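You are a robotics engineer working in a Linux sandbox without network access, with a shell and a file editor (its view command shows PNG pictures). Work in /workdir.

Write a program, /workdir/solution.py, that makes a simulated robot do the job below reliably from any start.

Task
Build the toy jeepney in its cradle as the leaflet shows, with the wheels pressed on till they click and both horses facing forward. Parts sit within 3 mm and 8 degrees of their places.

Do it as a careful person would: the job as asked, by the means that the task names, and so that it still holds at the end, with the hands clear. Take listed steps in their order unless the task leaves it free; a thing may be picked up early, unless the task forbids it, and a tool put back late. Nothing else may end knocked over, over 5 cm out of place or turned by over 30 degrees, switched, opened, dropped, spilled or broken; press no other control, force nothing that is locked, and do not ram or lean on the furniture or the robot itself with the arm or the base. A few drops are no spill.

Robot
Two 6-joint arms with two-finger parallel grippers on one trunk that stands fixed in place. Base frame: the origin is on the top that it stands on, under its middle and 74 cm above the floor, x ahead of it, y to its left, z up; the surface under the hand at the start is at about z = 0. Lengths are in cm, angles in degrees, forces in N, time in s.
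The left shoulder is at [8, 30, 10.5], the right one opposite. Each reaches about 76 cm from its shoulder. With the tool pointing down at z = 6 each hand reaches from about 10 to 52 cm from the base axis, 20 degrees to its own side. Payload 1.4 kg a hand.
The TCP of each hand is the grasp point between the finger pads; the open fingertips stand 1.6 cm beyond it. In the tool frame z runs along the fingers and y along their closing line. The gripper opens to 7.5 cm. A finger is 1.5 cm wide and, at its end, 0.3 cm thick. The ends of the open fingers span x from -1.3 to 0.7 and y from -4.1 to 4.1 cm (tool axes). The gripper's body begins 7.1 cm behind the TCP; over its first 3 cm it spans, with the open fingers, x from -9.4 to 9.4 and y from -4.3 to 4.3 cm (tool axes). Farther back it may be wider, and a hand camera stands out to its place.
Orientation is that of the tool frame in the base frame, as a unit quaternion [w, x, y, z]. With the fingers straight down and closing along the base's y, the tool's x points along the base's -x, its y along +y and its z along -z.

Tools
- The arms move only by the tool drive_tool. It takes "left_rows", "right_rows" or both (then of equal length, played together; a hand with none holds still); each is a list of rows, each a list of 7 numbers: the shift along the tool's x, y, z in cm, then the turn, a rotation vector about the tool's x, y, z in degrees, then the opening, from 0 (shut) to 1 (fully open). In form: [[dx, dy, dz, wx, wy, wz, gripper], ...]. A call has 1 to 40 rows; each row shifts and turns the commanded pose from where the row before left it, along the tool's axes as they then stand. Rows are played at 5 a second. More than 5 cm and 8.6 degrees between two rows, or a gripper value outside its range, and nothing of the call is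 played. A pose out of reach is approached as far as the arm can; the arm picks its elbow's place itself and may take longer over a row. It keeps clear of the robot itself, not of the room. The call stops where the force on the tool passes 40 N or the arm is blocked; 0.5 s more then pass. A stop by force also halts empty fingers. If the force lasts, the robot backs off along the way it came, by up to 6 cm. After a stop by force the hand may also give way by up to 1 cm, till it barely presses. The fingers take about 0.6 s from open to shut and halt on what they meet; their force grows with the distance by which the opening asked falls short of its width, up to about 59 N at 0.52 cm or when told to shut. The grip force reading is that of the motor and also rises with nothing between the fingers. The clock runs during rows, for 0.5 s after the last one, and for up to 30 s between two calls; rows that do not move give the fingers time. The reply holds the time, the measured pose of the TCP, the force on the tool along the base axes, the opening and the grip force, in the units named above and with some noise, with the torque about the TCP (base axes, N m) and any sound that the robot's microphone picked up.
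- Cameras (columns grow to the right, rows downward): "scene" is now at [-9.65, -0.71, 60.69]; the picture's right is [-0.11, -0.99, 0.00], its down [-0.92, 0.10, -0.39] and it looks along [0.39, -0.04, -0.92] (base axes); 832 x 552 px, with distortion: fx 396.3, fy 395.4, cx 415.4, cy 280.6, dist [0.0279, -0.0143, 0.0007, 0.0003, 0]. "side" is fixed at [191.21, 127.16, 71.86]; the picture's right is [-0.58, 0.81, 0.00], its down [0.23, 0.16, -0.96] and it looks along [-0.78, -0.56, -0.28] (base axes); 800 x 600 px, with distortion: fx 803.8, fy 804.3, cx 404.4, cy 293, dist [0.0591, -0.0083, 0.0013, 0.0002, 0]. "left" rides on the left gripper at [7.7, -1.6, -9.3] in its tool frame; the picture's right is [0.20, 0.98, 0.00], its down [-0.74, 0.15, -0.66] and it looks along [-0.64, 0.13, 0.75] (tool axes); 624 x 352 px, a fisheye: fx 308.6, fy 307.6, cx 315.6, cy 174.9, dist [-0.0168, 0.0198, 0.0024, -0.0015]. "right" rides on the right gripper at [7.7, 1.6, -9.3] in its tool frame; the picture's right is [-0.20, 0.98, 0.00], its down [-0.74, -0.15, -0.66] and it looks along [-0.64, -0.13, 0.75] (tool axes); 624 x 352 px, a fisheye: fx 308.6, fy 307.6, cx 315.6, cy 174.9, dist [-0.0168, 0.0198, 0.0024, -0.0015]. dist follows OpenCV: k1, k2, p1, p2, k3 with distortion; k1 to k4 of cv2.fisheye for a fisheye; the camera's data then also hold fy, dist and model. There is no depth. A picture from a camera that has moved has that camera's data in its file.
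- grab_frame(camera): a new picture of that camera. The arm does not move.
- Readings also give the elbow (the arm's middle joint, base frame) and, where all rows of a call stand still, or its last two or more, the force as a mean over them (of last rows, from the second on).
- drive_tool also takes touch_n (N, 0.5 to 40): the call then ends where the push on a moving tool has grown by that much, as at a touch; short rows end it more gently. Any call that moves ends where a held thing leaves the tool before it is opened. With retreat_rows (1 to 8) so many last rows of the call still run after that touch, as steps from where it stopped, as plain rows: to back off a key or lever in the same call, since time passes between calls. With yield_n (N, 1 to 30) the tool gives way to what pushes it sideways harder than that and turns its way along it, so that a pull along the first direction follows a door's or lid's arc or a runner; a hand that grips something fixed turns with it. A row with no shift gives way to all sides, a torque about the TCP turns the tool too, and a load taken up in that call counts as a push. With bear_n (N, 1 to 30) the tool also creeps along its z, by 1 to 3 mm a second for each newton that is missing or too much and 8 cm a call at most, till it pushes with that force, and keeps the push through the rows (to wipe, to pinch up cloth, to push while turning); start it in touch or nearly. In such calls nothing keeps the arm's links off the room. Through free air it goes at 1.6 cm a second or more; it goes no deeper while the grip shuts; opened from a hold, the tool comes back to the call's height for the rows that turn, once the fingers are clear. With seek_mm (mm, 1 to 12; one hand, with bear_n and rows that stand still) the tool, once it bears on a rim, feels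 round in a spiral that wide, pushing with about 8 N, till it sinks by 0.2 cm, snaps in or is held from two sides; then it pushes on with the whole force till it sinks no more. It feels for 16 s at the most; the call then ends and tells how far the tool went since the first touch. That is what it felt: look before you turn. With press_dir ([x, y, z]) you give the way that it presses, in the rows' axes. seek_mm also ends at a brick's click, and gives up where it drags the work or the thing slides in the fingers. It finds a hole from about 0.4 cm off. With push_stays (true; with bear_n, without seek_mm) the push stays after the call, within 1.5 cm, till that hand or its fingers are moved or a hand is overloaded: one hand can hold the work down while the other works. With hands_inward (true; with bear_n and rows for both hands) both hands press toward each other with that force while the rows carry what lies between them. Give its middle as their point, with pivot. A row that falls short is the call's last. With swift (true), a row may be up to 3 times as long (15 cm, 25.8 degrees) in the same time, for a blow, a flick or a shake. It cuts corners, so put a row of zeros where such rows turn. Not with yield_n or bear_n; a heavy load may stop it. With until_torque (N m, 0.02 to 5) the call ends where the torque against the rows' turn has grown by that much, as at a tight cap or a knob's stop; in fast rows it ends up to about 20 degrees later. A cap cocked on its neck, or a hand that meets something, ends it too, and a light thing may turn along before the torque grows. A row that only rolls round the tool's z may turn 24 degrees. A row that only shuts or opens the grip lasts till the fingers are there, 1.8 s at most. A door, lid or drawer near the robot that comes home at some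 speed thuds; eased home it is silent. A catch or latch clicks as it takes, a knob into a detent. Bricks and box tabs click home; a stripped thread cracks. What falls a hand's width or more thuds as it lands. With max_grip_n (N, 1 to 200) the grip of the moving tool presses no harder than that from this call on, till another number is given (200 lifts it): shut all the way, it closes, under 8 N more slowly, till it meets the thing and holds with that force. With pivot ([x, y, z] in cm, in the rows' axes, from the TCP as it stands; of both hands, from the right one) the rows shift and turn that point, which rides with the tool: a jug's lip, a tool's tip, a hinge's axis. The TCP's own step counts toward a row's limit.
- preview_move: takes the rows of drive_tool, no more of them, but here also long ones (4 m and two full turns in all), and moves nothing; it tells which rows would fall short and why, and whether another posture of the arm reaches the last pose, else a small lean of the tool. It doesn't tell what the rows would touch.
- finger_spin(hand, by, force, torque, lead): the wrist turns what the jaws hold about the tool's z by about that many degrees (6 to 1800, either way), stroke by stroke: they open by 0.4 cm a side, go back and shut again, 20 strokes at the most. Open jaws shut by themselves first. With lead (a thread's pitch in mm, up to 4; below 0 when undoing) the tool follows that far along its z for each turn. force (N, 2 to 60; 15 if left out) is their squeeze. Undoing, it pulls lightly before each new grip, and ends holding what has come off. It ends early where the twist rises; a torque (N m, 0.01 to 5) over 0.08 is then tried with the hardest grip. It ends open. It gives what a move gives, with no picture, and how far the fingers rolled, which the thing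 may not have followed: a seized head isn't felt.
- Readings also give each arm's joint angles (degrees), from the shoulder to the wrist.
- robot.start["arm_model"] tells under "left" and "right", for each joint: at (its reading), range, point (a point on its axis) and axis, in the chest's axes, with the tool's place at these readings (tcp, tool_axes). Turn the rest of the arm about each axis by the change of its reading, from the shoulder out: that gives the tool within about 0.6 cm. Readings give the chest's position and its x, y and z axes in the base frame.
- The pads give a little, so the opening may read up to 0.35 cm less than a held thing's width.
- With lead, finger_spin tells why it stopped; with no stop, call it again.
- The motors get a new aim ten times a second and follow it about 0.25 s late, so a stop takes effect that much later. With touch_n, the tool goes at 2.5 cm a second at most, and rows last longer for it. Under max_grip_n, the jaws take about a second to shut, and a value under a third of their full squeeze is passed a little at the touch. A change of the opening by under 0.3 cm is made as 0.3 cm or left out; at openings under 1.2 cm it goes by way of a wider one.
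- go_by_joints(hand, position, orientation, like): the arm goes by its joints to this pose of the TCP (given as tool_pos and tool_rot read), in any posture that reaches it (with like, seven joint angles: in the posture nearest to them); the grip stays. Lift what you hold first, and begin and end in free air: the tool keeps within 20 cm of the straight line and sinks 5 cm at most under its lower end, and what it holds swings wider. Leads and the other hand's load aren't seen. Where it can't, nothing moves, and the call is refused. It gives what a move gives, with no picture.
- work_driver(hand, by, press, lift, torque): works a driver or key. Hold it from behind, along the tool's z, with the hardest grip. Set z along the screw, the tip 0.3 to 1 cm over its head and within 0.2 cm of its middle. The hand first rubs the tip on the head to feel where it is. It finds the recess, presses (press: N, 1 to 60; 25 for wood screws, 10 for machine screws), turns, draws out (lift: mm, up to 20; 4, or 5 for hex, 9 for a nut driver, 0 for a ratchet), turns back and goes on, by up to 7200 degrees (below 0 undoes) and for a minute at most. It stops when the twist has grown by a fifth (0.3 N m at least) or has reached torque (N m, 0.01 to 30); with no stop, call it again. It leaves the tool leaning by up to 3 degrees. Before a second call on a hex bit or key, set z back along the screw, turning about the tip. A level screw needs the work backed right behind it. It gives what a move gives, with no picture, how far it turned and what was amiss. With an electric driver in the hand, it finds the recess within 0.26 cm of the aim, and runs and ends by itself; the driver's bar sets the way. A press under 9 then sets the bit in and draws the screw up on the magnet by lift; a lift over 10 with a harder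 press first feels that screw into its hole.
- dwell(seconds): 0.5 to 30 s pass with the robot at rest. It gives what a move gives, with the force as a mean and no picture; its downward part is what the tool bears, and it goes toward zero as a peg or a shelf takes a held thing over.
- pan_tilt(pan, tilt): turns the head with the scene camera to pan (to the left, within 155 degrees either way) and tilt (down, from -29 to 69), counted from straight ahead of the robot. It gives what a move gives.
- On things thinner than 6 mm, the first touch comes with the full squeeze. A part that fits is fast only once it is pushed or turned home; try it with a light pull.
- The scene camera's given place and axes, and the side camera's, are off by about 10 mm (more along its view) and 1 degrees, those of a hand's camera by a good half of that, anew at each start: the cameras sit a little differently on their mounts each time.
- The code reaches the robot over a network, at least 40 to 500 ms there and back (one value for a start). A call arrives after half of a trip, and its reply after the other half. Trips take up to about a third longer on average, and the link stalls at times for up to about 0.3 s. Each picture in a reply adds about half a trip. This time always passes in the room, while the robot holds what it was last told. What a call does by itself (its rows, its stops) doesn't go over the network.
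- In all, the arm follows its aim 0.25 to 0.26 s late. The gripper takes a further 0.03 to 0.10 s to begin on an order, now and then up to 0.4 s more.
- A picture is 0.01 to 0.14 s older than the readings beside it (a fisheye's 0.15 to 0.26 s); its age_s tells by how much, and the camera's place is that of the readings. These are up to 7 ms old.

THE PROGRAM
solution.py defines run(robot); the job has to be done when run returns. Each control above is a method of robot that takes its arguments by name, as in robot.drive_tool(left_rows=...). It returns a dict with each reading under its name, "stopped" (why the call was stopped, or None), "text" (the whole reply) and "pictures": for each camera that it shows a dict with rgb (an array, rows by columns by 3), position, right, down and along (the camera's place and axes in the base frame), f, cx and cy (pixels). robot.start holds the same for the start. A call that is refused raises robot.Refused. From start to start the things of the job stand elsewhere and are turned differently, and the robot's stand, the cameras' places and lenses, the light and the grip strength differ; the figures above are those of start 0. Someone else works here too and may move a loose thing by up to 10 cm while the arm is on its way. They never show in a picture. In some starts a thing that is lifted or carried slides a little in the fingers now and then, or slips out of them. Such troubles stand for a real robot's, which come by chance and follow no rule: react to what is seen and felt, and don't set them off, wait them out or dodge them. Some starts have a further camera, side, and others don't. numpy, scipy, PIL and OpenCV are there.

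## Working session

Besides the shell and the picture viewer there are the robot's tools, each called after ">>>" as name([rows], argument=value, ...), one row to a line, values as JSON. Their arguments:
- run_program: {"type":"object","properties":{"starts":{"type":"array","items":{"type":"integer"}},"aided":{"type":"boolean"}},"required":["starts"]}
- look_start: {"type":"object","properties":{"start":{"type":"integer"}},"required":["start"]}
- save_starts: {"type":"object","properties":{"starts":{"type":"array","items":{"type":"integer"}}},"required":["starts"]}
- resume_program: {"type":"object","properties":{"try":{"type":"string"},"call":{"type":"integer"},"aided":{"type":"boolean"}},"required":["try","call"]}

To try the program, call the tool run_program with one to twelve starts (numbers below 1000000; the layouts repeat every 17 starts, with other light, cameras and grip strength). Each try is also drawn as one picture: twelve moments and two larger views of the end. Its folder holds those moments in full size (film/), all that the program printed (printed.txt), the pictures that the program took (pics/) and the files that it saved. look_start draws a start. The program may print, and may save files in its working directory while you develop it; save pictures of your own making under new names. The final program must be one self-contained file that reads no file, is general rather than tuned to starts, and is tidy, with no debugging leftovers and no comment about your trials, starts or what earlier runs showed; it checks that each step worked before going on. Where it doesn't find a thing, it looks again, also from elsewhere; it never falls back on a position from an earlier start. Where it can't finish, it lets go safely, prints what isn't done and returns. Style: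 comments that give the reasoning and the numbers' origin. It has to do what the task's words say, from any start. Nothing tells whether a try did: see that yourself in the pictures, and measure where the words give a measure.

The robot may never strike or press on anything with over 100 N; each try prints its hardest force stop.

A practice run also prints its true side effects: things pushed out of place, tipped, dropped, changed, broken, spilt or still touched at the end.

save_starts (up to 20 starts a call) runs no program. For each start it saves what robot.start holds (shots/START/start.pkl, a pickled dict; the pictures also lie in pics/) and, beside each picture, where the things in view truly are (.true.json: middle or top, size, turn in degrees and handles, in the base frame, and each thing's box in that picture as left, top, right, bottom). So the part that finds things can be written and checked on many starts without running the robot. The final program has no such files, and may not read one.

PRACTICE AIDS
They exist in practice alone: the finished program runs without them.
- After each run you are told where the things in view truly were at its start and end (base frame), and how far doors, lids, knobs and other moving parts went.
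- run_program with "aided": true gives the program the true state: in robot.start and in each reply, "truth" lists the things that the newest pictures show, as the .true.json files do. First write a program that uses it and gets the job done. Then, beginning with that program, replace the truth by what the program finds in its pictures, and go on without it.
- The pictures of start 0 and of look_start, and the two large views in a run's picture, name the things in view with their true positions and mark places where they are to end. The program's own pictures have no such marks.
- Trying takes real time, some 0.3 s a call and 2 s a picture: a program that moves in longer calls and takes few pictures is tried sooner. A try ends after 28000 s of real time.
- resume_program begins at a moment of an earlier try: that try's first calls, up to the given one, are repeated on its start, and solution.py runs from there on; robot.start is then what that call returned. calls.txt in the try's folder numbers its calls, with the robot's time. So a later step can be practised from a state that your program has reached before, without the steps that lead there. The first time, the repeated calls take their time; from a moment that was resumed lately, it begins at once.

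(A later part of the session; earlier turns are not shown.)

```bash
cd /workdir; cat src/d_arm.py src/e_belief.py src/f_world.py
```

```text
# ----------------------------------------------------------------------------------------------
# Kinematics. Joints here are (slew, shoulder, elbow, pitch, swing, roll), alike for both arms,
# with swing 0 for a straight wrist. The lengths are those of robot.start["arm_model"].
# ----------------------------------------------------------------------------------------------
SHOULDER, UPPER_ARM, WRIST = (2.0, 10.5), 26.4, 7.4
FOREARM, FOREARM_RISE = np.hypot(24.5, 6.0), np.arctan2(6.0, 24.5)
WRIST_IN_TOOL = np.array([-4.41, 0, -16.63])
LEVEL_TOOL = np.array([[0.0, 0, 1], [0, 1, 0], [-1, 0, 0]])


def turns(axis, angles):
    R = np.zeros((len(angles), 3, 3))
    i, j = (axis + 1) % 3, (axis + 2) % 3
    R[:, axis, axis] = 1
    R[:, i, i] = R[:, j, j] = np.cos(angles)
    R[:, j, i], R[:, i, j] = np.sin(angles), -np.sin(angles)
    return R


class Linkage:
    """Forward and inverse kinematics of one arm, for many postures at once."""

    def __init__(self, model):
        used = [0, 1, 3, 4, 5, 6]
        self.foot = np.r_[model["point"][0][:2], 0.0]
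        spans = np.array(model["range"])[used] - np.array([0, 0, 0, 0, 90, 0])[:, None]
        spans[0] *= model["axis"][0][2]
        self.low, self.high = np.sort(spans * DEG, axis=1).T

    def forward(self, q):
        """Tool poses; the places of shoulder, elbow, pitch joint and wrist; the swing axis."""
        q = np.atleast_2d(q)
        slew = turns(2, q[:, 0])
        forearm, pitch = q[:, 1] + q[:, 2] - np.pi / 2 - FOREARM_RISE, q[:, 1:4].sum(1) - np.pi / 2
        joints = [self.foot + slew @ np.array([SHOULDER[0], 0, SHOULDER[1]])]
        for length, dip in ((UPPER_ARM, q[:, 1] - np.pi / 2), (FOREARM, forearm), (WRIST, pitch)):
            link = slew @ turns(1, dip)
            joints.append(joints[-1] + length * link[:, :, 0])
        T = np.tile(np.eye(4), (len(q), 1, 1))
        T[:, :3, :3] = link @ turns(2, q[:, 4]) @ turns(0, q[:, 5]) @ LEVEL_TOOL
        T[:, :3, 3] = joints[-1] - T[:, :3, :3] @ WRIST_IN_TOOL
        return T, np.stack(joints, 1), link[:, :, 2]

    def inverse(self, T, bias=0):
        """Joint readings for tool poses, if the joints stand `bias` beyond them; and their room."""
        T = np.reshape(T, (-1, 4, 4))
        w = T[:, :3, 3] + T[:, :3, :3] @ WRIST_IN_TOOL - self.foot
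        middle = (self.low[0] + self.high[0]) / 2
        slew = (np.arctan2(w[:, 1], w[:, 0]) - middle + np.pi) % (2 * np.pi) + middle - np.pi
        R = turns(2, -slew) @ T[:, :3, :3] @ LEVEL_TOOL.T
        pitch, swing = np.arctan2(-R[:, 2, 0], R[:, 0, 0]), np.arcsin(np.clip(R[:, 1, 0], -1, 1))
        roll = np.arctan2(-R[:, 1, 2], R[:, 1, 1])
        out = np.hypot(w[:, 0], w[:, 1]) - WRIST * np.cos(pitch) - SHOULDER[0]
        up = w[:, 2] + WRIST * np.sin(pitch) - SHOULDER[1]
        cos_bend = (out ** 2 + up ** 2 - UPPER_ARM ** 2 - FOREARM ** 2) / (2 * UPPER_ARM * FOREARM)
        bend = np.arccos(np.clip(cos_bend, -1, 1))
        shoulder = np.arctan2(out, up) - np.arctan2(FOREARM * np.sin(bend), UPPER_ARM + FOREARM * np.cos(bend))
        elbow = bend + FOREARM_RISE
        q = np.c_[slew, shoulder, elbow, pitch + np.pi / 2 - shoulder - elbow, swing, roll]
        return q - bias, np.where(np.abs(cos_bend) < 1, self.room(q - bias), -1)

    def jacobian(self, q):
        """How the tool moves, in its own axes, with each joint."""
        nearby = self.forward(q + 1e-4 * np.eye(7, 6, -1))[0]
        steps = inv(nearby[0]) @ nearby[1:] * 1e4
        return np.c_[steps[:, :3, 3], steps[:, [2, 0, 1], [1, 2, 0]]].T

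    def room(self, q):
        """Distance (rad) from the limits. A straight elbow counts as one, and so does a wrist within
        7 cm of the slew axis, where small steps of the tool ask for great ones of that joint."""
        forearm, pitch = q[:, 1] + q[:, 2] - FOREARM_RISE, q[:, 1:4].sum(1)
        out = SHOULDER[0] + UPPER_ARM * np.sin(q[:, 1]) + FOREARM * np.sin(forearm) + WRIST * np.sin(pitch)
        return np.c_[q - self.low, self.high - q, (q[:, 2] - FOREARM_RISE) / 3, (out - 7) / 15].min(1)


# ----------------------------------------------------------------------------------------------
# Belief. One Kalman filter holds the arms' errors and the poses of all things. So every picture
# also calibrates the arm, and the doubt about "this part, seen from that slot" is always known.
# ----------------------------------------------------------------------------------------------
def spread(cm, degrees):
    return np.r_[np.broadcast_to(cm, 3), np.broadcast_to(degrees, 3) * DEG]


class Belief:
    SIZE = 200

    def __init__(self):
        self.cov, self.members, self.used = np.zeros((self.SIZE, self.SIZE)), [], 0

    def enrol(self, member, count):
        self.members.append(member)
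        self.used += count
        return slice(self.used - count, self.used)

    def rewrite(self, slot, rows, noise):
        """The errors in `slot` become `rows` times the present errors, plus fresh noise."""
        self.cov[slot] = rows @ self.cov
        self.cov[:, slot] = self.cov @ rows.T
        self.cov[slot, slot] += noise

    def between(self, a, b):
        """The pose of b in the frame of a, and how it depends on the errors."""
        (A, by_a), (B, by_b) = a.locate(), b.locate()
        T = inv(A) @ B
        return T, by_b - adjoint(inv(T)) @ by_a

    def doubt(self, rows):
        return rows @ self.cov @ rows.T

    def learn(self, rows, cov, step, info):
        """Takes in a fit that began with covariance `cov`, made `step` and brought `info`."""
        gain = self.cov @ rows.T
        change = gain @ np.linalg.solve(cov, step)
        self.cov -= gain @ np.linalg.solve(np.eye(len(step)) + info @ cov, info) @ gain.T
        self.cov = (self.cov + self.cov.T) / 2
        for member in self.members:
            member.nudge(change[member.slot])


class Thing:
    """A body whose pose is reckoned in its holder's frame: table (None), hand or other thing."""

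    def __init__(self, belief, kind):
        self.belief, self.kind, self.shape = belief, kind, SHAPES.get(kind)
        self.slot = belief.enrol(self, 6)
        self.holder, self.local, self.last_place = None, None, None

    @property
    def known(self):
        return self.local is not None and (not isinstance(self.holder, Thing) or self.holder.known)

    @property
    def pose(self):
        return self.local if self.holder is None else self.holder.pose @ self.local

    def locate(self):
        T, rows = (np.eye(4), np.zeros((6, Belief.SIZE))) if self.holder is None else self.holder.locate()
        rows = adjoint(inv(self.local)) @ rows
        rows[:, self.slot] += np.eye(6)
        return T @ self.local, rows

    def nudge(self, step):
        if self.local is not None:
            self.local = self.local @ twist(step)

    def noise(self, sigma):
        """The covariance, in its own axes, for these deviations along its holder's axes.
        A thing in a hand turns about the pads."""
        turn = adjoint(inv(self.local) @ shift(PAD if isinstance(self.holder, Hand) else self.local[:3, 3]))
        return turn @ np.diag(sigma ** 2) @ turn.T

    def put(self, holder, local, sigma):
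        """Forgets what was known and starts afresh."""
        self.holder, self.local = holder, local
        self.belief.rewrite(self.slot, np.zeros((6, Belief.SIZE)), self.noise(sigma))

    def hand_to(self, holder, sigma):
        """Changes the holder; the thing stays where it is, within `sigma`."""
        self.local, rows = self.locate() if holder is None else self.belief.between(holder, self)
        self.holder = holder
        self.belief.rewrite(self.slot, rows, self.noise(sigma))

    def gripped_by(self, hand, grip, sigma):
        """The pads centre the thing and turn it into line with them; the rest of its pose stays."""
        kept, (T, rows) = np.array([1, 0, 1, 0, 1, 0]), self.belief.between(hand, self)
        off = untwist(shift(-PAD) @ T @ grip @ shift(PAD))
        self.holder, self.local = hand, shift(PAD) @ twist(kept * off) @ shift(-PAD) @ inv(grip)
        rows = adjoint(inv(self.local) @ shift(PAD)) @ np.diag(kept) @ adjoint(shift(-PAD) @ T) @ rows
        self.belief.rewrite(self.slot, rows, self.noise(sigma))

    def lose(self):
        """It is no longer where it was; a search will begin there."""
        self.last_place, self.holder, self.local = self.pose[:3, 3], None, None

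    def loosen(self, sigma):
        self.belief.cov[self.slot, self.slot] += self.noise(sigma)


class Hand:
    """Where the fingers truly are, given the joint readings. The errors are those of the joints'
    zeros, their sag under gravity, the arm's foot, and a rest that changes with the posture."""
    DRIFT = spread(0.08, 0.2)
    MASSES = np.array([1.3, 1.0, 0.7, 0.8]) * 0.098     # upper arm, forearm, wrist, hand; N m per cm

    def __init__(self, belief, model):
        self.belief, self.links = belief, Linkage(model)
        self.slot = belief.enrol(self, 24)
        self.errors, self.q, self.width = np.zeros(24), None, None
        zero, sag = np.full(6, 2.0 * DEG), np.array([0, 0.1, 0.15, 0.6, 0.6, 0.6]) * DEG
        belief.cov[self.slot, self.slot] = np.diag(np.r_[zero, sag, spread(0.2, 0.3), self.DRIFT] ** 2)

    def nudge(self, step):
        self.errors += step

    def stand_at(self, q, width):
        if self.q is not None and q is not self.q:
            kept = 0.98 * np.exp(-np.linalg.norm(q - self.q) / 0.5)
            drift = slice(self.slot.stop - 6, self.slot.stop)
            self.errors[18:] *= kept
            self.belief.rewrite(drift, kept * np.eye(Belief.SIZE)[drift], np.diag(self.DRIFT ** 2) * (1 - kept ** 2))
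        self.q, self.width = q, width

    def torques(self, q):
        T, joints, _ = self.links.forward(q + 1e-4 * np.eye(7, 6, -1))
        heights = np.c_[(joints[:, :2, 2] + joints[:, 1:3, 2]) / 2, joints[:, 3, 2], (T @ [1, 0, -9, 1])[:, 2]]
        return (heights[0] - heights[1:]) @ self.MASSES * 1e4

    def bias(self, q):
        return self.errors[:6] + self.errors[6:12] * self.torques(q)

    def pose_at(self, q):
        return twist(self.errors[12:18]) @ self.links.forward(q + self.bias(q))[0][0] @ twist(self.errors[18:])

    def postures(self, T):
        """Joint readings and their room for many true tool poses; good to a few millimetres."""
        return self.links.inverse(inv(twist(self.errors[12:18])) @ T, self.bias(self.q))

    def posture(self, T):
        """The same for one pose, but exact."""
        q, T = self.q, inv(twist(self.errors[12:18])) @ T @ inv(twist(self.errors[18:]))
        for _ in range(3):
            (q,), (room,) = self.links.inverse(T, self.bias(q))
        return q, room

    @property
    def pose(self):
        return self.pose_at(self.q)

    @property
    def shape(self):
        return hand_shape(round(self.width, 2))

    def locate(self):
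        T, by_joint = self.pose, self.links.jacobian(self.q + self.bias(self.q))
        rows = np.zeros((6, Belief.SIZE))
        rows[:, self.slot] = np.c_[by_joint, by_joint * self.torques(self.q), adjoint(inv(T)), np.eye(6)]
        return T, rows


# ----------------------------------------------------------------------------------------------
# The world: which things there are, finding them in pictures, and following them.
# ----------------------------------------------------------------------------------------------
Shot = collections.namedtuple("Shot", "hand q width view")

KEY_COLOUR = {"leaflet": PAPER, "chassis": BLACK, "left board": WOOD, "right board": WOOD, "roof": BLUE,
              "bonnet": RED, "bench": GREEN, "sign": YELLOW, "wheel": BLACK, "panel": YELLOW, "windscreen": RED,
              "horse": CHROME}
LOOK_ALIKE_TURNED = ("bench", "sign", "panel", "windscreen")     # by half a turn about z
STAY_LEVEL = ("chassis", "left board", "right board")
ON_TABLE = spread((2, 2, 0.03), (0.2, 0.2, 12))
MODEL_ERROR = np.diag(spread(0.015, 0.1) ** 2)      # what no number of pictures averages out
SIZE_ERROR = 0.04       # cm; blur swells or shrinks an outline, which passes for a change of distance
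NUDGED = [spread((0.25, 0.25, 0.1), (1, 1, 2)), spread((1, 1, 0.3), (3, 3, 10))]
SLID = [spread((0.3, 0.02, 0.3), (0.5, 6, 0.5)), spread((0.8, 0.05, 0.8), (2, 20, 2))]
GOOD_SCORE = 0.35
# Small plain boxes fit on scraps of other things, so they have to fit better to count as found.
SCORE_TO_FIND = collections.defaultdict(lambda: 0.42, sign=0.62, bench=0.5)


def quaternion_pose(reading, name):
    return pose(Rotation.from_quat(np.roll(reading[name + "_tool_rot"], -1)).as_matrix(), reading[name + "_tool_pos"])


class World:
    def __init__(self, start):
        self.belief, self.things, self.hands = Belief(), [], {}
        for name in ("left", "right"):
            hand = self.hands[name] = Hand(self.belief, start["arm_model"][name])
            picture = start["pictures"][name]
            axes = Rotation.from_matrix(np.c_[picture["right"], picture["down"], picture["along"]]).as_matrix()
            hand.name, hand.lens = name, Lens(picture)
            hand.camera = Thing(self.belief, "camera")
            hand.camera.put(hand, inv(quaternion_pose(start, name)) @ pose(axes, picture["position"]), spread(0.5, 0.6))
        self.fixtures = [(POLE, np.eye(4))] + [(FOOT, shift(hand.links.foot)) for hand in self.hands.values()]

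    def add(self, kind):
        self.things.append(Thing(self.belief, kind))
        return self.things[-1]

    def bodies(self, without=()):
        return self.fixtures + [(t.shape, t.pose) for t in self.things if t.known and t not in without]

    def on_table(self, places, margin):
        """The table surely spans the outline round all that stands on it."""
        corners = np.vstack([apply(T, shape.skin) for shape, T in self.bodies()])
        outline = cv2.convexHull(corners[corners[:, 2] < 1.5, :2].astype(np.float32))
        return np.array([cv2.pointPolygonTest(outline, (float(x), float(y)), True) > margin for x, y, _ in places])

    def scene(self, hand, without=()):
        """All that the hand's camera may see, in its frame."""
        to_camera, mount = inv(hand.camera.pose), inv(hand.camera.local)
        own = [(SLIDES, mount)] + [(hand.shape, mount)] * (hand not in without)
        return own + [(shape, to_camera @ T) for shape, T in self.bodies(without)]

    def match(self, shot, thing, more_doubt=0):
        shot.hand.stand_at(shot.q, shot.width)
        T, rows = self.belief.between(shot.hand.camera, thing)
        cov = self.belief.doubt(rows) + MODEL_ERROR + more_doubt
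        sight = (thing.shape.centre - inv(T)[:3, 3]) * SIZE_ERROR / thing.shape.radius
        cov[:3, :3] += np.outer(sight, sight)
        match = Match(shot.view, [(thing.shape, T)] + self.scene(shot.hand, [thing]), cov)
        match.rows, match.cov = rows, cov
        return match

    def track(self, shot, thing):
        """Corrects the belief by this picture. True if the thing is where it should be, False if
        it is not, None if the picture can't tell."""
        match = self.match(shot, thing)
        found = bool(match.score > GOOD_SCORE and match.surprise < 6)
        trace("track", self, shot, thing, match, found)
        if found:
            self.belief.learn(match.rows, match.cov, match.step, match.info)
        return found if match.length else None

    def follow(self, shot, thing):
        """Tracks a thing that may have been nudged, or may have slid in the fingers."""
        match = self.match(shot, thing)
        if match.length and (match.score < 0.55 or match.surprise > 4):
            sigmas = SLID if isinstance(thing.holder, Hand) else NUDGED
            if thing.kind in STAY_LEVEL:
                sigmas = [sigma * (1, 1, 0, 0, 0, 1) for sigma in sigmas]
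            score, k = max((self.match(shot, thing, thing.noise(sigma)).score, k) for k, sigma in enumerate(sigmas))
            if score > max(0.45, match.score + 0.1 * (match.surprise < 4)) - 0.02:
                thing.loosen(sigmas[k])
        return self.track(shot, thing)

    def track_in(self, shots, thing):
        """Tracks a thing through several pictures, the clearest first; counts those that show it."""
        def clearness(shot):
            shot.hand.stand_at(shot.q, shot.width)
            scene = [(thing.shape, inv(shot.hand.camera.pose) @ thing.pose)] + self.scene(shot.hand, [thing])
            return Edges(shot.view, scene, 3, most=60).length
        return sum(bool(self.track(shot, thing)) for shot in sorted(shots, key=clearness, reverse=True)[:4])

    def blobs(self, shot, thing):
        """Patches of the thing's colour that nothing known accounts for: (merit, place on the table)."""
        hand, view, stride = shot.hand, shot.view, 2
        hand.stand_at(shot.q, shot.width)
        camera, classes = hand.camera.pose, view.classes[0][::stride, ::stride]
        colour = KEY_COLOUR[thing.kind]
        mask = classes[..., TABLE] < 100 if colour == CHROME else classes[..., colour] > 150
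        if colour == YELLOW:
            mask &= classes[..., YELLOW] > classes[..., WOOD]
        pixels = np.c_[columns, rows] * stride
        rays = view.rays(pixels)
        down = -(rays @ camera[2, :3])
        distance = (camera[2, 3] - thing.shape.centre[2]) / np.maximum(down, 1e-3)
        places = apply(camera, rays * distance[:, None])
        keep = np.flatnonzero(view.shows(pixels) & (np.linalg.norm(places[:, :2] - (25, 20), axis=1) < 85))
        expected = cast(self.scene(hand, [thing]), rays[keep])[2]
        keep = keep[(expected == TABLE) | ((expected == WOOD) & (colour not in (WOOD, CHROME)))]
        mask = np.zeros(mask.shape, np.uint8)
        mask[rows[keep], columns[keep]] = 1
        labels = cv2.connectedComponents(cv2.dilate(mask, np.ones((3, 3))))[1][rows[keep], columns[keep]]
        sides = np.sort(thing.shape.hi.max(0) - thing.shape.lo.min(0))
        for label in np.flatnonzero(np.bincount(labels) > 5):
            i = keep[labels == label]
            share = (distance[i] ** 2).sum() * (stride / view.focal[0]) ** 2 / (sides[1] * sides[2])
            if 0.08 < share < 2.5:
                yield np.sqrt(len(i)) * min(share, 0.8, 0.8 / share), np.median(places[i, :2], axis=0)

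    def fit_at(self, shot, thing, shape, place, rests):
        """The best match for a thing that lies near `place` in one of these ways, turned anyhow."""
        shot.hand.stand_at(shot.q, shot.width)
        others, rng, tries = self.scene(shot.hand, [thing]), np.random.default_rng(0), []
        (camera, by_camera), loose = shot.hand.camera.locate(), max(0.8, shape.radius / 5)
        for rest in rests:
            half_turn = thing.kind in LOOK_ALIKE_TURNED and rest[2, 2] > 0.9
            for yaw in np.arange(0, 180 if half_turn else 360, 30) * DEG:
                T = flat(*place, yaw) @ rest
                own = adjoint(pose(T[:3, :3].T))
                cov = own @ np.diag(spread((loose, loose, 0.1), (1, 1, 12)) ** 2) @ own.T
                cov += self.belief.doubt(adjoint(inv(T) @ camera) @ by_camera)
                step, merit, _ = rough_step(shot.view, [(shape, inv(camera) @ T)] + others, cov, rng)
                tries.append((merit, inv(camera) @ T @ twist(step), cov, rest))
        matches = []
        for _, T, cov, rest in sorted(tries, key=lambda t: -t[0])[:4]:
            match = Match(shot.view, [(shape, T)] + others, cov / 3)
            T = camera @ match.pose @ inv(rest)
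            eye, middle = camera[:3, 3], camera[:3] @ match.pose @ [*shape.centre, 1]
            middle = eye + (middle - eye) * (eye[2] - apply(rest, shape.centre)[2]) / (eye[2] - middle[2])
            match.shot, match.lying = shot, flat(*middle[:2], yaw_of(T)) @ rest
            matches.append(match)
        return max(matches, key=lambda match: match.evidence)

    def find(self, thing, shots, rests, shape=None, where=None):
        """Searches the pictures for a thing that lies on the table, at places that `where` allows.
        Gives the score of the find, or 0."""
        thing.holder, thing.local = None, None
        blobs = [(merit, k, place) for k, shot in enumerate(shots) for merit, place in self.blobs(shot, thing)
                 if where is None or where(place)]
        matches = []
        for _, k, place in sorted(blobs, key=lambda blob: -blob[0])[:8]:
            matches.append(self.fit_at(shots[k], thing, shape or thing.shape, place, rests))
            trace("fit", self, shots[k], thing, matches[-1], place)
            if sum(match.score > 0.5 for match in matches) > 1:
                break
        matches = [match for match in matches if match.score > SCORE_TO_FIND[thing.kind] and match.evidence > 1]
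        best = max(matches, key=lambda match: match.evidence, default=None)
        if best is None:
            return 0
        thing.put(None, best.lying, ON_TABLE)
        best.shot.hand.stand_at(best.shot.q, best.shot.width)
        T, rows = self.belief.between(best.shot.hand.camera, thing)
        cov, info = self.belief.doubt(rows) + MODEL_ERROR, best.info / 4
        step = np.linalg.solve(np.linalg.inv(cov) + info, info @ untwist(inv(T) @ best.pose))
        self.belief.learn(rows, cov, step, info)
        return best.score
```

```bash
cd /workdir; cat src/g_plan.py src/h_arm.py src/i_grips.py
```

```text
# ----------------------------------------------------------------------------------------------
# Room to move. The arm is a set of balls, and paths are sought among postures that keep clear.
# ----------------------------------------------------------------------------------------------
FAR = 4.0                           # clearances beyond this are of no interest
FOLDS = np.array([(0, 85, 78), (-20, 90, 80), (-37, 104, 82)]) * DEG     # shoulder, elbow, pitch; the hand is high
RANDOM = np.random.default_rng(0)
# The leaflet stands at the table's back edge; the wall rises there.
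WALL_BEHIND = Shape([box(11, 60, -150, 150, 0, 100, ANY)])


@functools.lru_cache(maxsize=64)
def hand_balls(width, camera_side):
    """Rows of (x, y, z, radius) in the tool frame. The farther from the tips, the more to spare."""
    balls = []
    for z in (1.45, 1.05, 0.6, 0.1, -0.5, -1.2, -2.0, -3.0, -4.1, -5.4):
        back, inner, outer = (np.interp(-z, (-1.6, 6.0), v) for v in ((-0.8, -9.8), (0, 0.2), (0.29, 2.4)))
        r = (outer - inner) / 2
        balls += [(x, s * (width / 2 + inner + r), z, r + 0.04 * (1.45 - z)) for s in SIDES
                  for x in np.linspace(back + 1.8 * r, 0.54 - r, 3 if z > -2.5 else 4)]
    slides = max(4.3, width / 2 + 2.6) - 1.2
    balls += [(x, y, -7.2, 1.7) for x in (-8.6, -5.9, -3.2, -0.5) for y in np.linspace(-slides, slides, 4)]
    balls += [(x, y, -8.6, 1.8) for x in (-8.1, -0.5) for y in (-3.1, 0, 3.1)]
    balls += [(-4.4, 0, z, 3.6) for z in (-11, -14, -17, -20)]
    balls += [(x, camera_side * (x + 1.5) / 5.8, -12.1 + 0.23 * x, 1.0) for x in (0.5, 2.3, 4.1, 5.9)]
    return np.array(balls + [(8.4, camera_side * 1.7, -10.2, 1.7)])


def arm_balls(hand, q, width, load=None):
    """Centres (postures x balls x 3) and radii of the whole arm; `load` is points in the tool frame."""
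    T, joints, swing_axis = hand.links.forward(q + hand.bias(hand.q))
    balls = hand_balls(round(width, 1), np.sign(hand.camera.local[1, 3]))
    if load is not None:
        balls = np.vstack([balls, np.c_[load, np.zeros(len(load))]])
    centres = [balls[:, :3] @ T[:, :3, :3].transpose(0, 2, 1) + T[:, None, :3, 3],
               joints[:, 3:] + np.array([4, 7.5])[:, None] * swing_axis[:, None]]
    for link, shares in enumerate([(0.6, 0.8, 1), (0.2, 0.4, 0.6, 0.8, 1)]):
        centres.append(joints[:, link, None] + np.array(shares)[:, None] * np.diff(joints, axis=1)[:, link, None])
    return apply(twist(hand.errors[12:18]), np.concatenate(centres, 1)), np.r_[balls[:, 3], 3.8, 3.8, [5.0] * 8]


def gaps(P, radii, bodies):
    """How far balls stay from the bodies."""
    gap = np.full(len(P), FAR)
    lo, hi = P.min(0) - FAR - radii.max(), P.max(0) + FAR + radii.max()
    for shape, T in bodies:
        centre = apply(T, shape.centre)
        if (centre + shape.radius < lo).any() or (centre - shape.radius > hi).any():
            continue
        local = apply(inv(T), P)
        outside = np.abs(local - shape.centre) - (shape.hi.max(0) - shape.centre)
        near = np.flatnonzero(np.maximum(np.maximum(outside[:, 0], outside[:, 1]), outside[:, 2]) - radii < gap)
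        for part in np.array_split(near, len(near) // 4000 + 1):
            gap[part] = np.minimum(gap[part], shape.distance(local[part]) - radii[part])
    return gap


class Space:
    """Where one arm may go at this opening, with the thing that it holds, among the other things."""

    def __init__(self, world, hand, width, without=(), other_parked=False):
        held = [thing for thing in world.things if thing.known and thing.holder is hand and thing not in without]
        self.hand, self.width = hand, width
        self.load = apply(held[0].local, held[0].shape.skin) if held else None
        self.bodies = world.bodies([*without, *held])
        self.bodies += [(WALL_BEHIND, t.pose) for t in world.things if t.known and t.kind == "leaflet"]
        other = next(h for h in world.hands.values() if h is not hand)
        centres, radii = arm_balls(other, (other.parking if other_parked else other.q)[None], OPEN)
        self.other = cKDTree(centres[0, radii > 0.9])

    def clearance(self, q):
        centres, radii = arm_balls(self.hand, np.atleast_2d(q), self.width, self.load)
        gap = gaps(centres.reshape(-1, 3), np.tile(radii, len(centres)), self.bodies).reshape(len(centres), -1)
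        big = radii > 0.9
        to_other = self.other.query(centres[:, big], distance_upper_bound=15)[0] - radii[big] - 5
        return np.c_[gap, to_other, centres[..., 2] - radii].min(1)

    def postures_near(self, poses):
        """Postures for the poses; a joint that would pass its limit stays short of it."""
        links = self.hand.links
        return np.clip(self.hand.postures(np.array(poses))[0], links.low + 0.04, links.high - 0.04)

    def exits(self, q):
        """Postures through which to leave q: raised, drawn back along the fingers, or folded up."""
        T = self.hand.pose_at(q)
        inward = unit((self.hand.links.foot - T[:3, 3]) * (1, 1, 0))
        poses = [shift(up * UP + back * inward) @ T for up in (2.5, 6, 11) for back in (0, up / 2)]
        poses += [T @ shift(0, 0, -back) for back in (4, 9)]
        return [*self.postures_near(poses), *(np.r_[q[0], fold, 0, q[5]] for fold in FOLDS)]

    def side_exits(self, q):
        """More of them: raised to any side, or folded up with the hand rolled."""
        sides = [(np.cos(a), np.sin(a), 2) for a in np.arange(0, 360, 60) * DEG]
        poses = [shift(np.multiply(side, far)) @ self.hand.pose_at(q) for side in sides for far in (1.2, 3.5)]
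        return [*self.postures_near(poses), *(np.r_[q[0], fold, 0, roll * DEG] for fold in FOLDS for roll in (-90, 0, 90))]

    def route(self, start, goal, margin):
        """Postures close together from start to goal, and their clearances; None if there is no way.
        Near either end, the margin shrinks to what that end has."""
        ends = np.array([start, goal])
        at_ends, places = self.clearance(ends), self.hand.links.forward(ends)[0][:, :3, 3]

        @functools.lru_cache(maxsize=None)
        def leg(i, j):
            q = np.linspace(nodes[i], nodes[j], int(cost[i, j] / 1.5) + 2)
            away = np.linalg.norm(self.hand.links.forward(q)[0][:, None, :3, 3] - places, axis=2)
            need = np.minimum(margin, (at_ends - 0.1 + 0.2 * away).min(1))
            if self.hand.links.room(q).min() < min(0, self.hand.links.room(ends).min()) - 0.01:
                return None
            if (self.clearance(q[::4]) < need[::4]).any():
                return None
            clear = self.clearance(q)
            return (q, clear) if (clear >= need).all() else None

        nodes = ends
        for exits in (self.exits, self.side_exits, lambda q: np.repeat(self.exits(q), 3, 0) + RANDOM.normal(0, 0.3, (33, 6))):
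            more = np.vstack([exits(q) for q in ends])
            more = more[(self.hand.links.room(more) > 0.02) & (self.clearance(more) > min(margin, at_ends.min() - 0.1))]
            nodes = np.vstack([nodes, more])
            leg.cache_clear()
            cost = np.linalg.norm((nodes[:, None] - nodes) * (45, 45, 35, 25, 20, 15), axis=2) + 2
            while True:
                total, before = dijkstra(cost, indices=1, return_predecessors=True)
                if np.isinf(total[0]):
                    break
                i, legs = 0, []
                while i != 1 and leg(i, before[i]):
                    legs.append(leg(i, before[i]))
                    i = before[i]
                if i == 1:
                    return [np.concatenate(part) for part in zip(*legs)]
                cost[i, before[i]] = cost[before[i], i] = np.inf
        return None


# ----------------------------------------------------------------------------------------------
# Driving an arm.
# ----------------------------------------------------------------------------------------------
STAND_OFF = 4.5     # cm along the fingers from which a grip is begun, and to which the hand leaves


class Setback(Exception):
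    """A step did not work out; the caller looks again and makes a new plan."""


def between_poses(A, B, cm, degrees):
    """Poses from A (left out) to B in a straight line, in steps no greater than these."""
    step = untwist(inv(A) @ B)
    count = int(max(np.linalg.norm(step[:3]) / cm, np.linalg.norm(step[3:]) / (degrees * DEG))) + 1
    return [A @ twist(step * (k + 1) / count) for k in range(count)]


class Arm:
    """Rows move the commanded pose, which is not read back: it is reckoned here."""
    GIVE = np.array([0.2, 0.2, 0.2, 3.0, 3.0, 3.0]) * DEG / 100     # how the joints yield, per N cm

    def __init__(self, robot, world, hand):
        self.robot, self.world, self.hand, self.name = robot, world, hand, hand.name
        self.clicks = 0
        self.read(robot.start)
        self.command, self.opening, self.held_width = self.reading, OPEN, 0

    def read(self, reply):
        self.reply, self.reading = reply, quaternion_pose(reply, self.name)
        self.q, self.width = self.hand.links.inverse(self.reading)[0][0], reply[self.name + "_width"]
        self.clicks += "heard: snap" in reply["text"]
        self.to_present()

    def to_present(self):
        self.hand.stand_at(self.q, self.width)

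    @property
    def load(self):
        return next((thing for thing in self.world.things if thing.known and thing.holder is self.hand), None)

    def play(self, poses, **options):
        """One row for each pose (of the readings), and a row at rest. Tells why it stopped, if so."""
        path = [self.command]
        for T in [*poses, None]:
            path += between_poses(path[-1], path[-1] if T is None else T, 4.95, 8.5)
        steps = [untwist(inv(A) @ B) for A, B in zip(path, path[1:])]
        rows = [[*map(float, np.r_[step[:3], step[3:] / DEG]), float(self.opening / OPEN)] for step in steps]
        for k in range(0, len(rows), 40):
            self.read(self.robot.drive_tool(**{self.name + "_rows": rows[k:k + 40]}, **options))
            stopped = self.reply["stopped"]
            self.command = self.reading if stopped else path[min(k + 40, len(rows))]
            trace("play", self, rows[k:k + 40], options)
            if self.load and self.width < self.held_width / 2:
                self.load.lose()
                raise Setback("a part slipped out of the fingers")
            if stopped:
                return stopped
        return None

    def open_to(self, width):
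        self.opening = min(width, OPEN)
        self.play([self.command])

    def line_to(self, T, pace, start=None):
        """Commands that lead straight to a true pose at `pace` cm a row. They keep the present
        lead over the reading, which makes up for the joints' sag."""
        q, room = self.hand.posture(T)
        if room < -2 * DEG:
            raise Setback("out of reach")
        goal = self.hand.links.forward(q)[0][0] @ inv(self.reading) @ self.command
        return between_poses(self.command if start is None else start, goal, pace, 4 * pace)

    def glide(self, T, pace=1.0):
        return self.play(self.line_to(T, pace))

    def stood_off(self, T):
        """The pose drawn back along the fingers, as far as the joints allow."""
        poses = [T @ shift(0, 0, -share * STAND_OFF) for share in (1, 0.75, 0.5)]
        return next((X for X in poses if self.hand.posture(X)[1] > 0.5 * DEG), poses[-1])

    def let_go(self, width):
        """Opens and draws back. A row that only opens lasts till the fingers are open."""
        self.opening = min(width, OPEN)
        self.play([self.command, *self.line_to(self.stood_off(self.hand.pose), 0.8)])

    def miss(self, T):
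        """How far (cm) the fingers are from a true pose; a turn counts at 5 cm of lever."""
        step = untwist(inv(self.hand.pose) @ T)
        return np.linalg.norm(step[:3]) + 5 * np.linalg.norm(step[3:])

    def settle(self, T, within=0.08):
        """Friction leaves the arm up to 2 mm short; a second or third go makes that up."""
        for _ in range(3):
            if self.miss(T) > within and self.glide(T):
                raise Setback("the arm was stopped")

    def leading(self, command, force, step=np.zeros(6)):
        """The command, changed so that the pads push harder by `force` (N, base axes) and the tool
        makes a small `step`. The wrist yields by some 10 degrees under 25 N: it has to lead by that."""
        links, force = self.hand.links, self.reading[:3, :3].T @ force
        by_joint = links.jacobian(self.q)
        lead = np.linalg.solve(by_joint, step) + self.GIVE * (by_joint.T @ np.r_[force, np.cross(PAD, force)])
        return links.forward(links.inverse(command)[0][0] + lead)[0][0]

    def lean(self, newtons, way, unloaded):
        """Pushes with this force along `way`, and brings the tool back to the line and the attitude
        of the reading `unloaded`. One call gets most of the way there."""
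        gone = (apply(self.reading, PAD) - apply(unloaded, PAD)) @ way
        more = (newtons + way @ self.reply[self.name + "_ft_force"]) * way
        goal = self.leading(self.command, more, untwist(inv(self.reading) @ shift(gone * way) @ unloaded))
        return self.play(between_poses(self.command, goal, 0.7, 2.5))

    def relax(self):
        """Takes the command's lead back, so that the tool no longer pushes."""
        self.play(between_poses(self.command, self.reading, 1.6, 5))

    def travel(self, goal, opening=None):
        """Goes to a posture by a free way, the slower the nearer it passes things."""
        widest = max(self.width, opening or 0)
        space = Space(self.world, self.hand, widest)
        found = space.route(self.q, goal, 1.2) or space.route(self.q, goal, 0.4)
        if found is None:
            raise Setback("no free way")
        q, clear = found
        T = self.hand.links.forward(q)[0]
        lengths = np.linalg.norm(np.diff(T[:, :3, 3], axis=0), axis=1)
        angles = Rotation.from_matrix(T[:-1, :3, :3].transpose(0, 2, 1) @ T[1:, :3, :3]).magnitude()
        pace = np.clip(0.3 + 0.2 * np.minimum(clear[:-1], clear[1:]), 0.3, 1)
        rows = np.r_[0, np.cumsum(np.maximum(lengths / 4.6, angles / (7.8 * DEG)) / pace + 1e-6)]
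        marks = np.linspace(0, rows[-1], int(rows[-1]) + 2)[1:]
        self.opening = self.opening if opening is None else min(opening, OPEN)
        if self.play(self.hand.links.forward(np.stack([np.interp(marks, rows, joint) for joint in q.T], 1))[0]):
            raise Setback("the arm was stopped")
        if np.linalg.norm(untwist(inv(self.reading) @ self.command) / spread(1.5, 3)) > 1:
            self.command = self.reading     # in free air the lead is small; so the reckoning was off

    def shoot(self):
        reply = self.robot.grab_frame(camera=self.name)
        self.clicks += "heard: snap" in reply["text"]
        return Shot(self.hand, self.q, self.width, View(reply["pictures"][self.name]))


# ----------------------------------------------------------------------------------------------
# Grips. A grip is the tool's pose in a part's frame. Grips that differ only by a turn under
# which the part looks the same form a family: any member may take it and any other set it down.
# ----------------------------------------------------------------------------------------------
def off_centre(spot, axis, by, cost):
    """Spots to either side, for a part that lies flat: the tips then stay above the table."""
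    return [(np.add(spot, side * by * np.eye(3)[axis]), cost) for side in SIDES]


# Per kind: closing axis, width there, and pairs of (where the pads go, extra cost).
FACES = {
    "wheel": [(0, 4.36, [((0, 0.15, 0), 0), *off_centre((0, 0, 0), 1, 0.5, 1.0)])],
    "bench": [(1, 1.5, [((0, 0, 1.65), 0), ((-2.2, 0, 1.65), 0.5), ((-4.2, 0, 1.65), 1.5), ((-3.5, 0, 0.9), 2)]),
              (2, 2.12, off_centre((-3.5, 0, 1.06), 1, 0.3, 2))],
    "bonnet": [(1, 5.46, [((0, 0, 2.2), 0), ((-2, 0, 2.3), 0.7), ((2, 0, 2.3), 0.7)])],
    "roof": [(1, 3.86, [((1.3, 0, 2.15), 0), ((-1.2, 0, 2.15), 0.3)])],
    "panel": [(1, 0.66, [((x, 0, 5.0), (x / 5) ** 2) for x in (0, -3.6, 3.6, -6.6, 6.6)]),
              (2, 6.17, off_centre((-4.5, 0, 3.08), 1, 0.55, 3) + off_centre((4.5, 0, 3.08), 1, 0.55, 3))],
    "windscreen": [(0, 0.66, [((0, y, 5.0), abs(y) / 4) for y in (0, -2.3, 2.3)]),
                   (1, 6.06, [((0, 0, 4.6), 0.8), *off_centre((0, 0, 3.2), 0, 0.55, 3)])],
    "sign": [(0, 0.66, [((0, 0, 1.7), 0)]), (1, 5.12, [((0, 0, 1.7), 0.8), *off_centre((0, 0, 1.6), 0, 0.55, 3)])],
    "horse": [(1, 0.58, [((-0.05, 0, 1.95), 0), ((-0.9, 0, 2.6), 1.0)]),
              (0, 3.05, [((-0.14, 0, 1.9), 4)]), (0, 2.47, off_centre((0.18, 0, 1.8), 1, 0.5, 4))],
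}
SPARE_TO_TAKE, SPARE_TO_LEAVE = 1.2, 0.7    # cm that the fingers open beyond the part's width
LIFT = 1.5 * UP     # frees a part from any slot or peg, with 0.7 cm to spare

# A place for a part: its pose in a holder's frame (None: the table), and the shift that frees it.
Seat = collections.namedtuple("Seat", "holder local way_out")


def seat_pose(seat):
    return seat.local if seat.holder is None else seat.holder.pose @ seat.local


def way_out_of(seat):
    return seat.way_out if seat.holder is None else seat.holder.pose[:3, :3] @ seat.way_out


def same_looking_turns(kind):
    if kind == "wheel":
        return np.array([pose(rot([0, a, 0])) for a in np.arange(0, 360, 15) * DEG])
    return np.array([np.eye(4)] + [flat(0, 0, np.pi)] * (kind in ("bench", "sign")))


@functools.lru_cache(maxsize=None)
def grips_on(kind):
    """Rows of (pose, width, extra cost), for every tilt at which the hand keeps clear of the part."""
    rows = []
    for (axis, width, spots), sign in itertools.product(FACES[kind], SIDES):
        closing, fingers = sign * np.eye(3)[axis], np.eye(3)[axis - 1]
        balls = hand_balls(round(min(width + 0.6, OPEN), 1), 0)
        for (spot, cost), tilt in itertools.product(spots, np.arange(0, 360, 10) * DEG):
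            T = pose(np.c_[np.cross(closing, fingers), closing, fingers] @ rot([0, tilt, 0]), spot) @ shift(-PAD)
            if (SHAPES[kind].distance(apply(T, balls[:, :3])) > balls[:, 3] - 0.05).all():
                rows.append((T, width, cost))
    return rows


class Grips:
    """All grips on a part, family after family; if it is in a hand, that grip comes first."""

    def __init__(self, part):
        rows = [(inv(part.local), part.holder.width, 0)] if isinstance(part.holder, Hand) else []
        poses, widths, costs = map(np.array, zip(*rows, *grips_on(part.kind)))
        turns = same_looking_turns(part.kind)
        self.size, self.pose = len(turns), (turns @ poses[:, None]).reshape(-1, 4, 4)
        self.width, self.cost = np.repeat(widths, self.size), np.repeat(costs, self.size)

    def best_in_family(self, costs):
        """For each grip (last axis), the least cost among the members of its family."""
        return np.repeat(costs.reshape(*costs.shape[:-1], -1, self.size).min(-1), self.size, axis=-1)


def about_pad(degrees):
    return shift(PAD) @ pose(rot(np.array(degrees) * DEG)) @ shift(-PAD)


def pose_costs(space, X, openings, way_out):
    """The cost (inf: impossible) of working at tool poses X: the hand has to come and go along its
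    fingers at that opening, and to make the shift `way_out`. Upright and roomy is cheap."""
    cost, openings = np.full(len(X), np.inf), np.minimum(np.broadcast_to(openings, len(X)), OPEN)
    hand, possible = space.hand, X[:, 2, 2] < -0.3
    for space.width in np.unique(openings[possible]):
        i = np.flatnonzero(possible & (openings == space.width))
        clear, room = np.full(len(X), FAR), np.full(len(X), np.inf)
        for back, out in ((0, 0), (STAND_OFF / 2, 0), (0, 1), (STAND_OFF, 0)):
            q, to_limits = hand.postures(shift(out * way_out) @ X[i] @ shift(0, 0, -back))
            room[i] = np.minimum(room[i], to_limits)
            if back < STAND_OFF:        # at a pinch, half the stand-off will do
                i, q = i[to_limits > 1 * DEG], q[to_limits > 1 * DEG]
            if len(i):
                clear[i] = np.minimum(clear[i], space.clearance(q))
            i = i[clear[i] > 0]
        cost[i] = 2 * (np.arccos(np.clip(-X[i, 2, 2], -1, 1)) ** 2 + ramp(room[i], 12 * DEG, 0) ** 2 +
                       ramp(clear[i], 0.6, 0) ** 2)
    return cost
```

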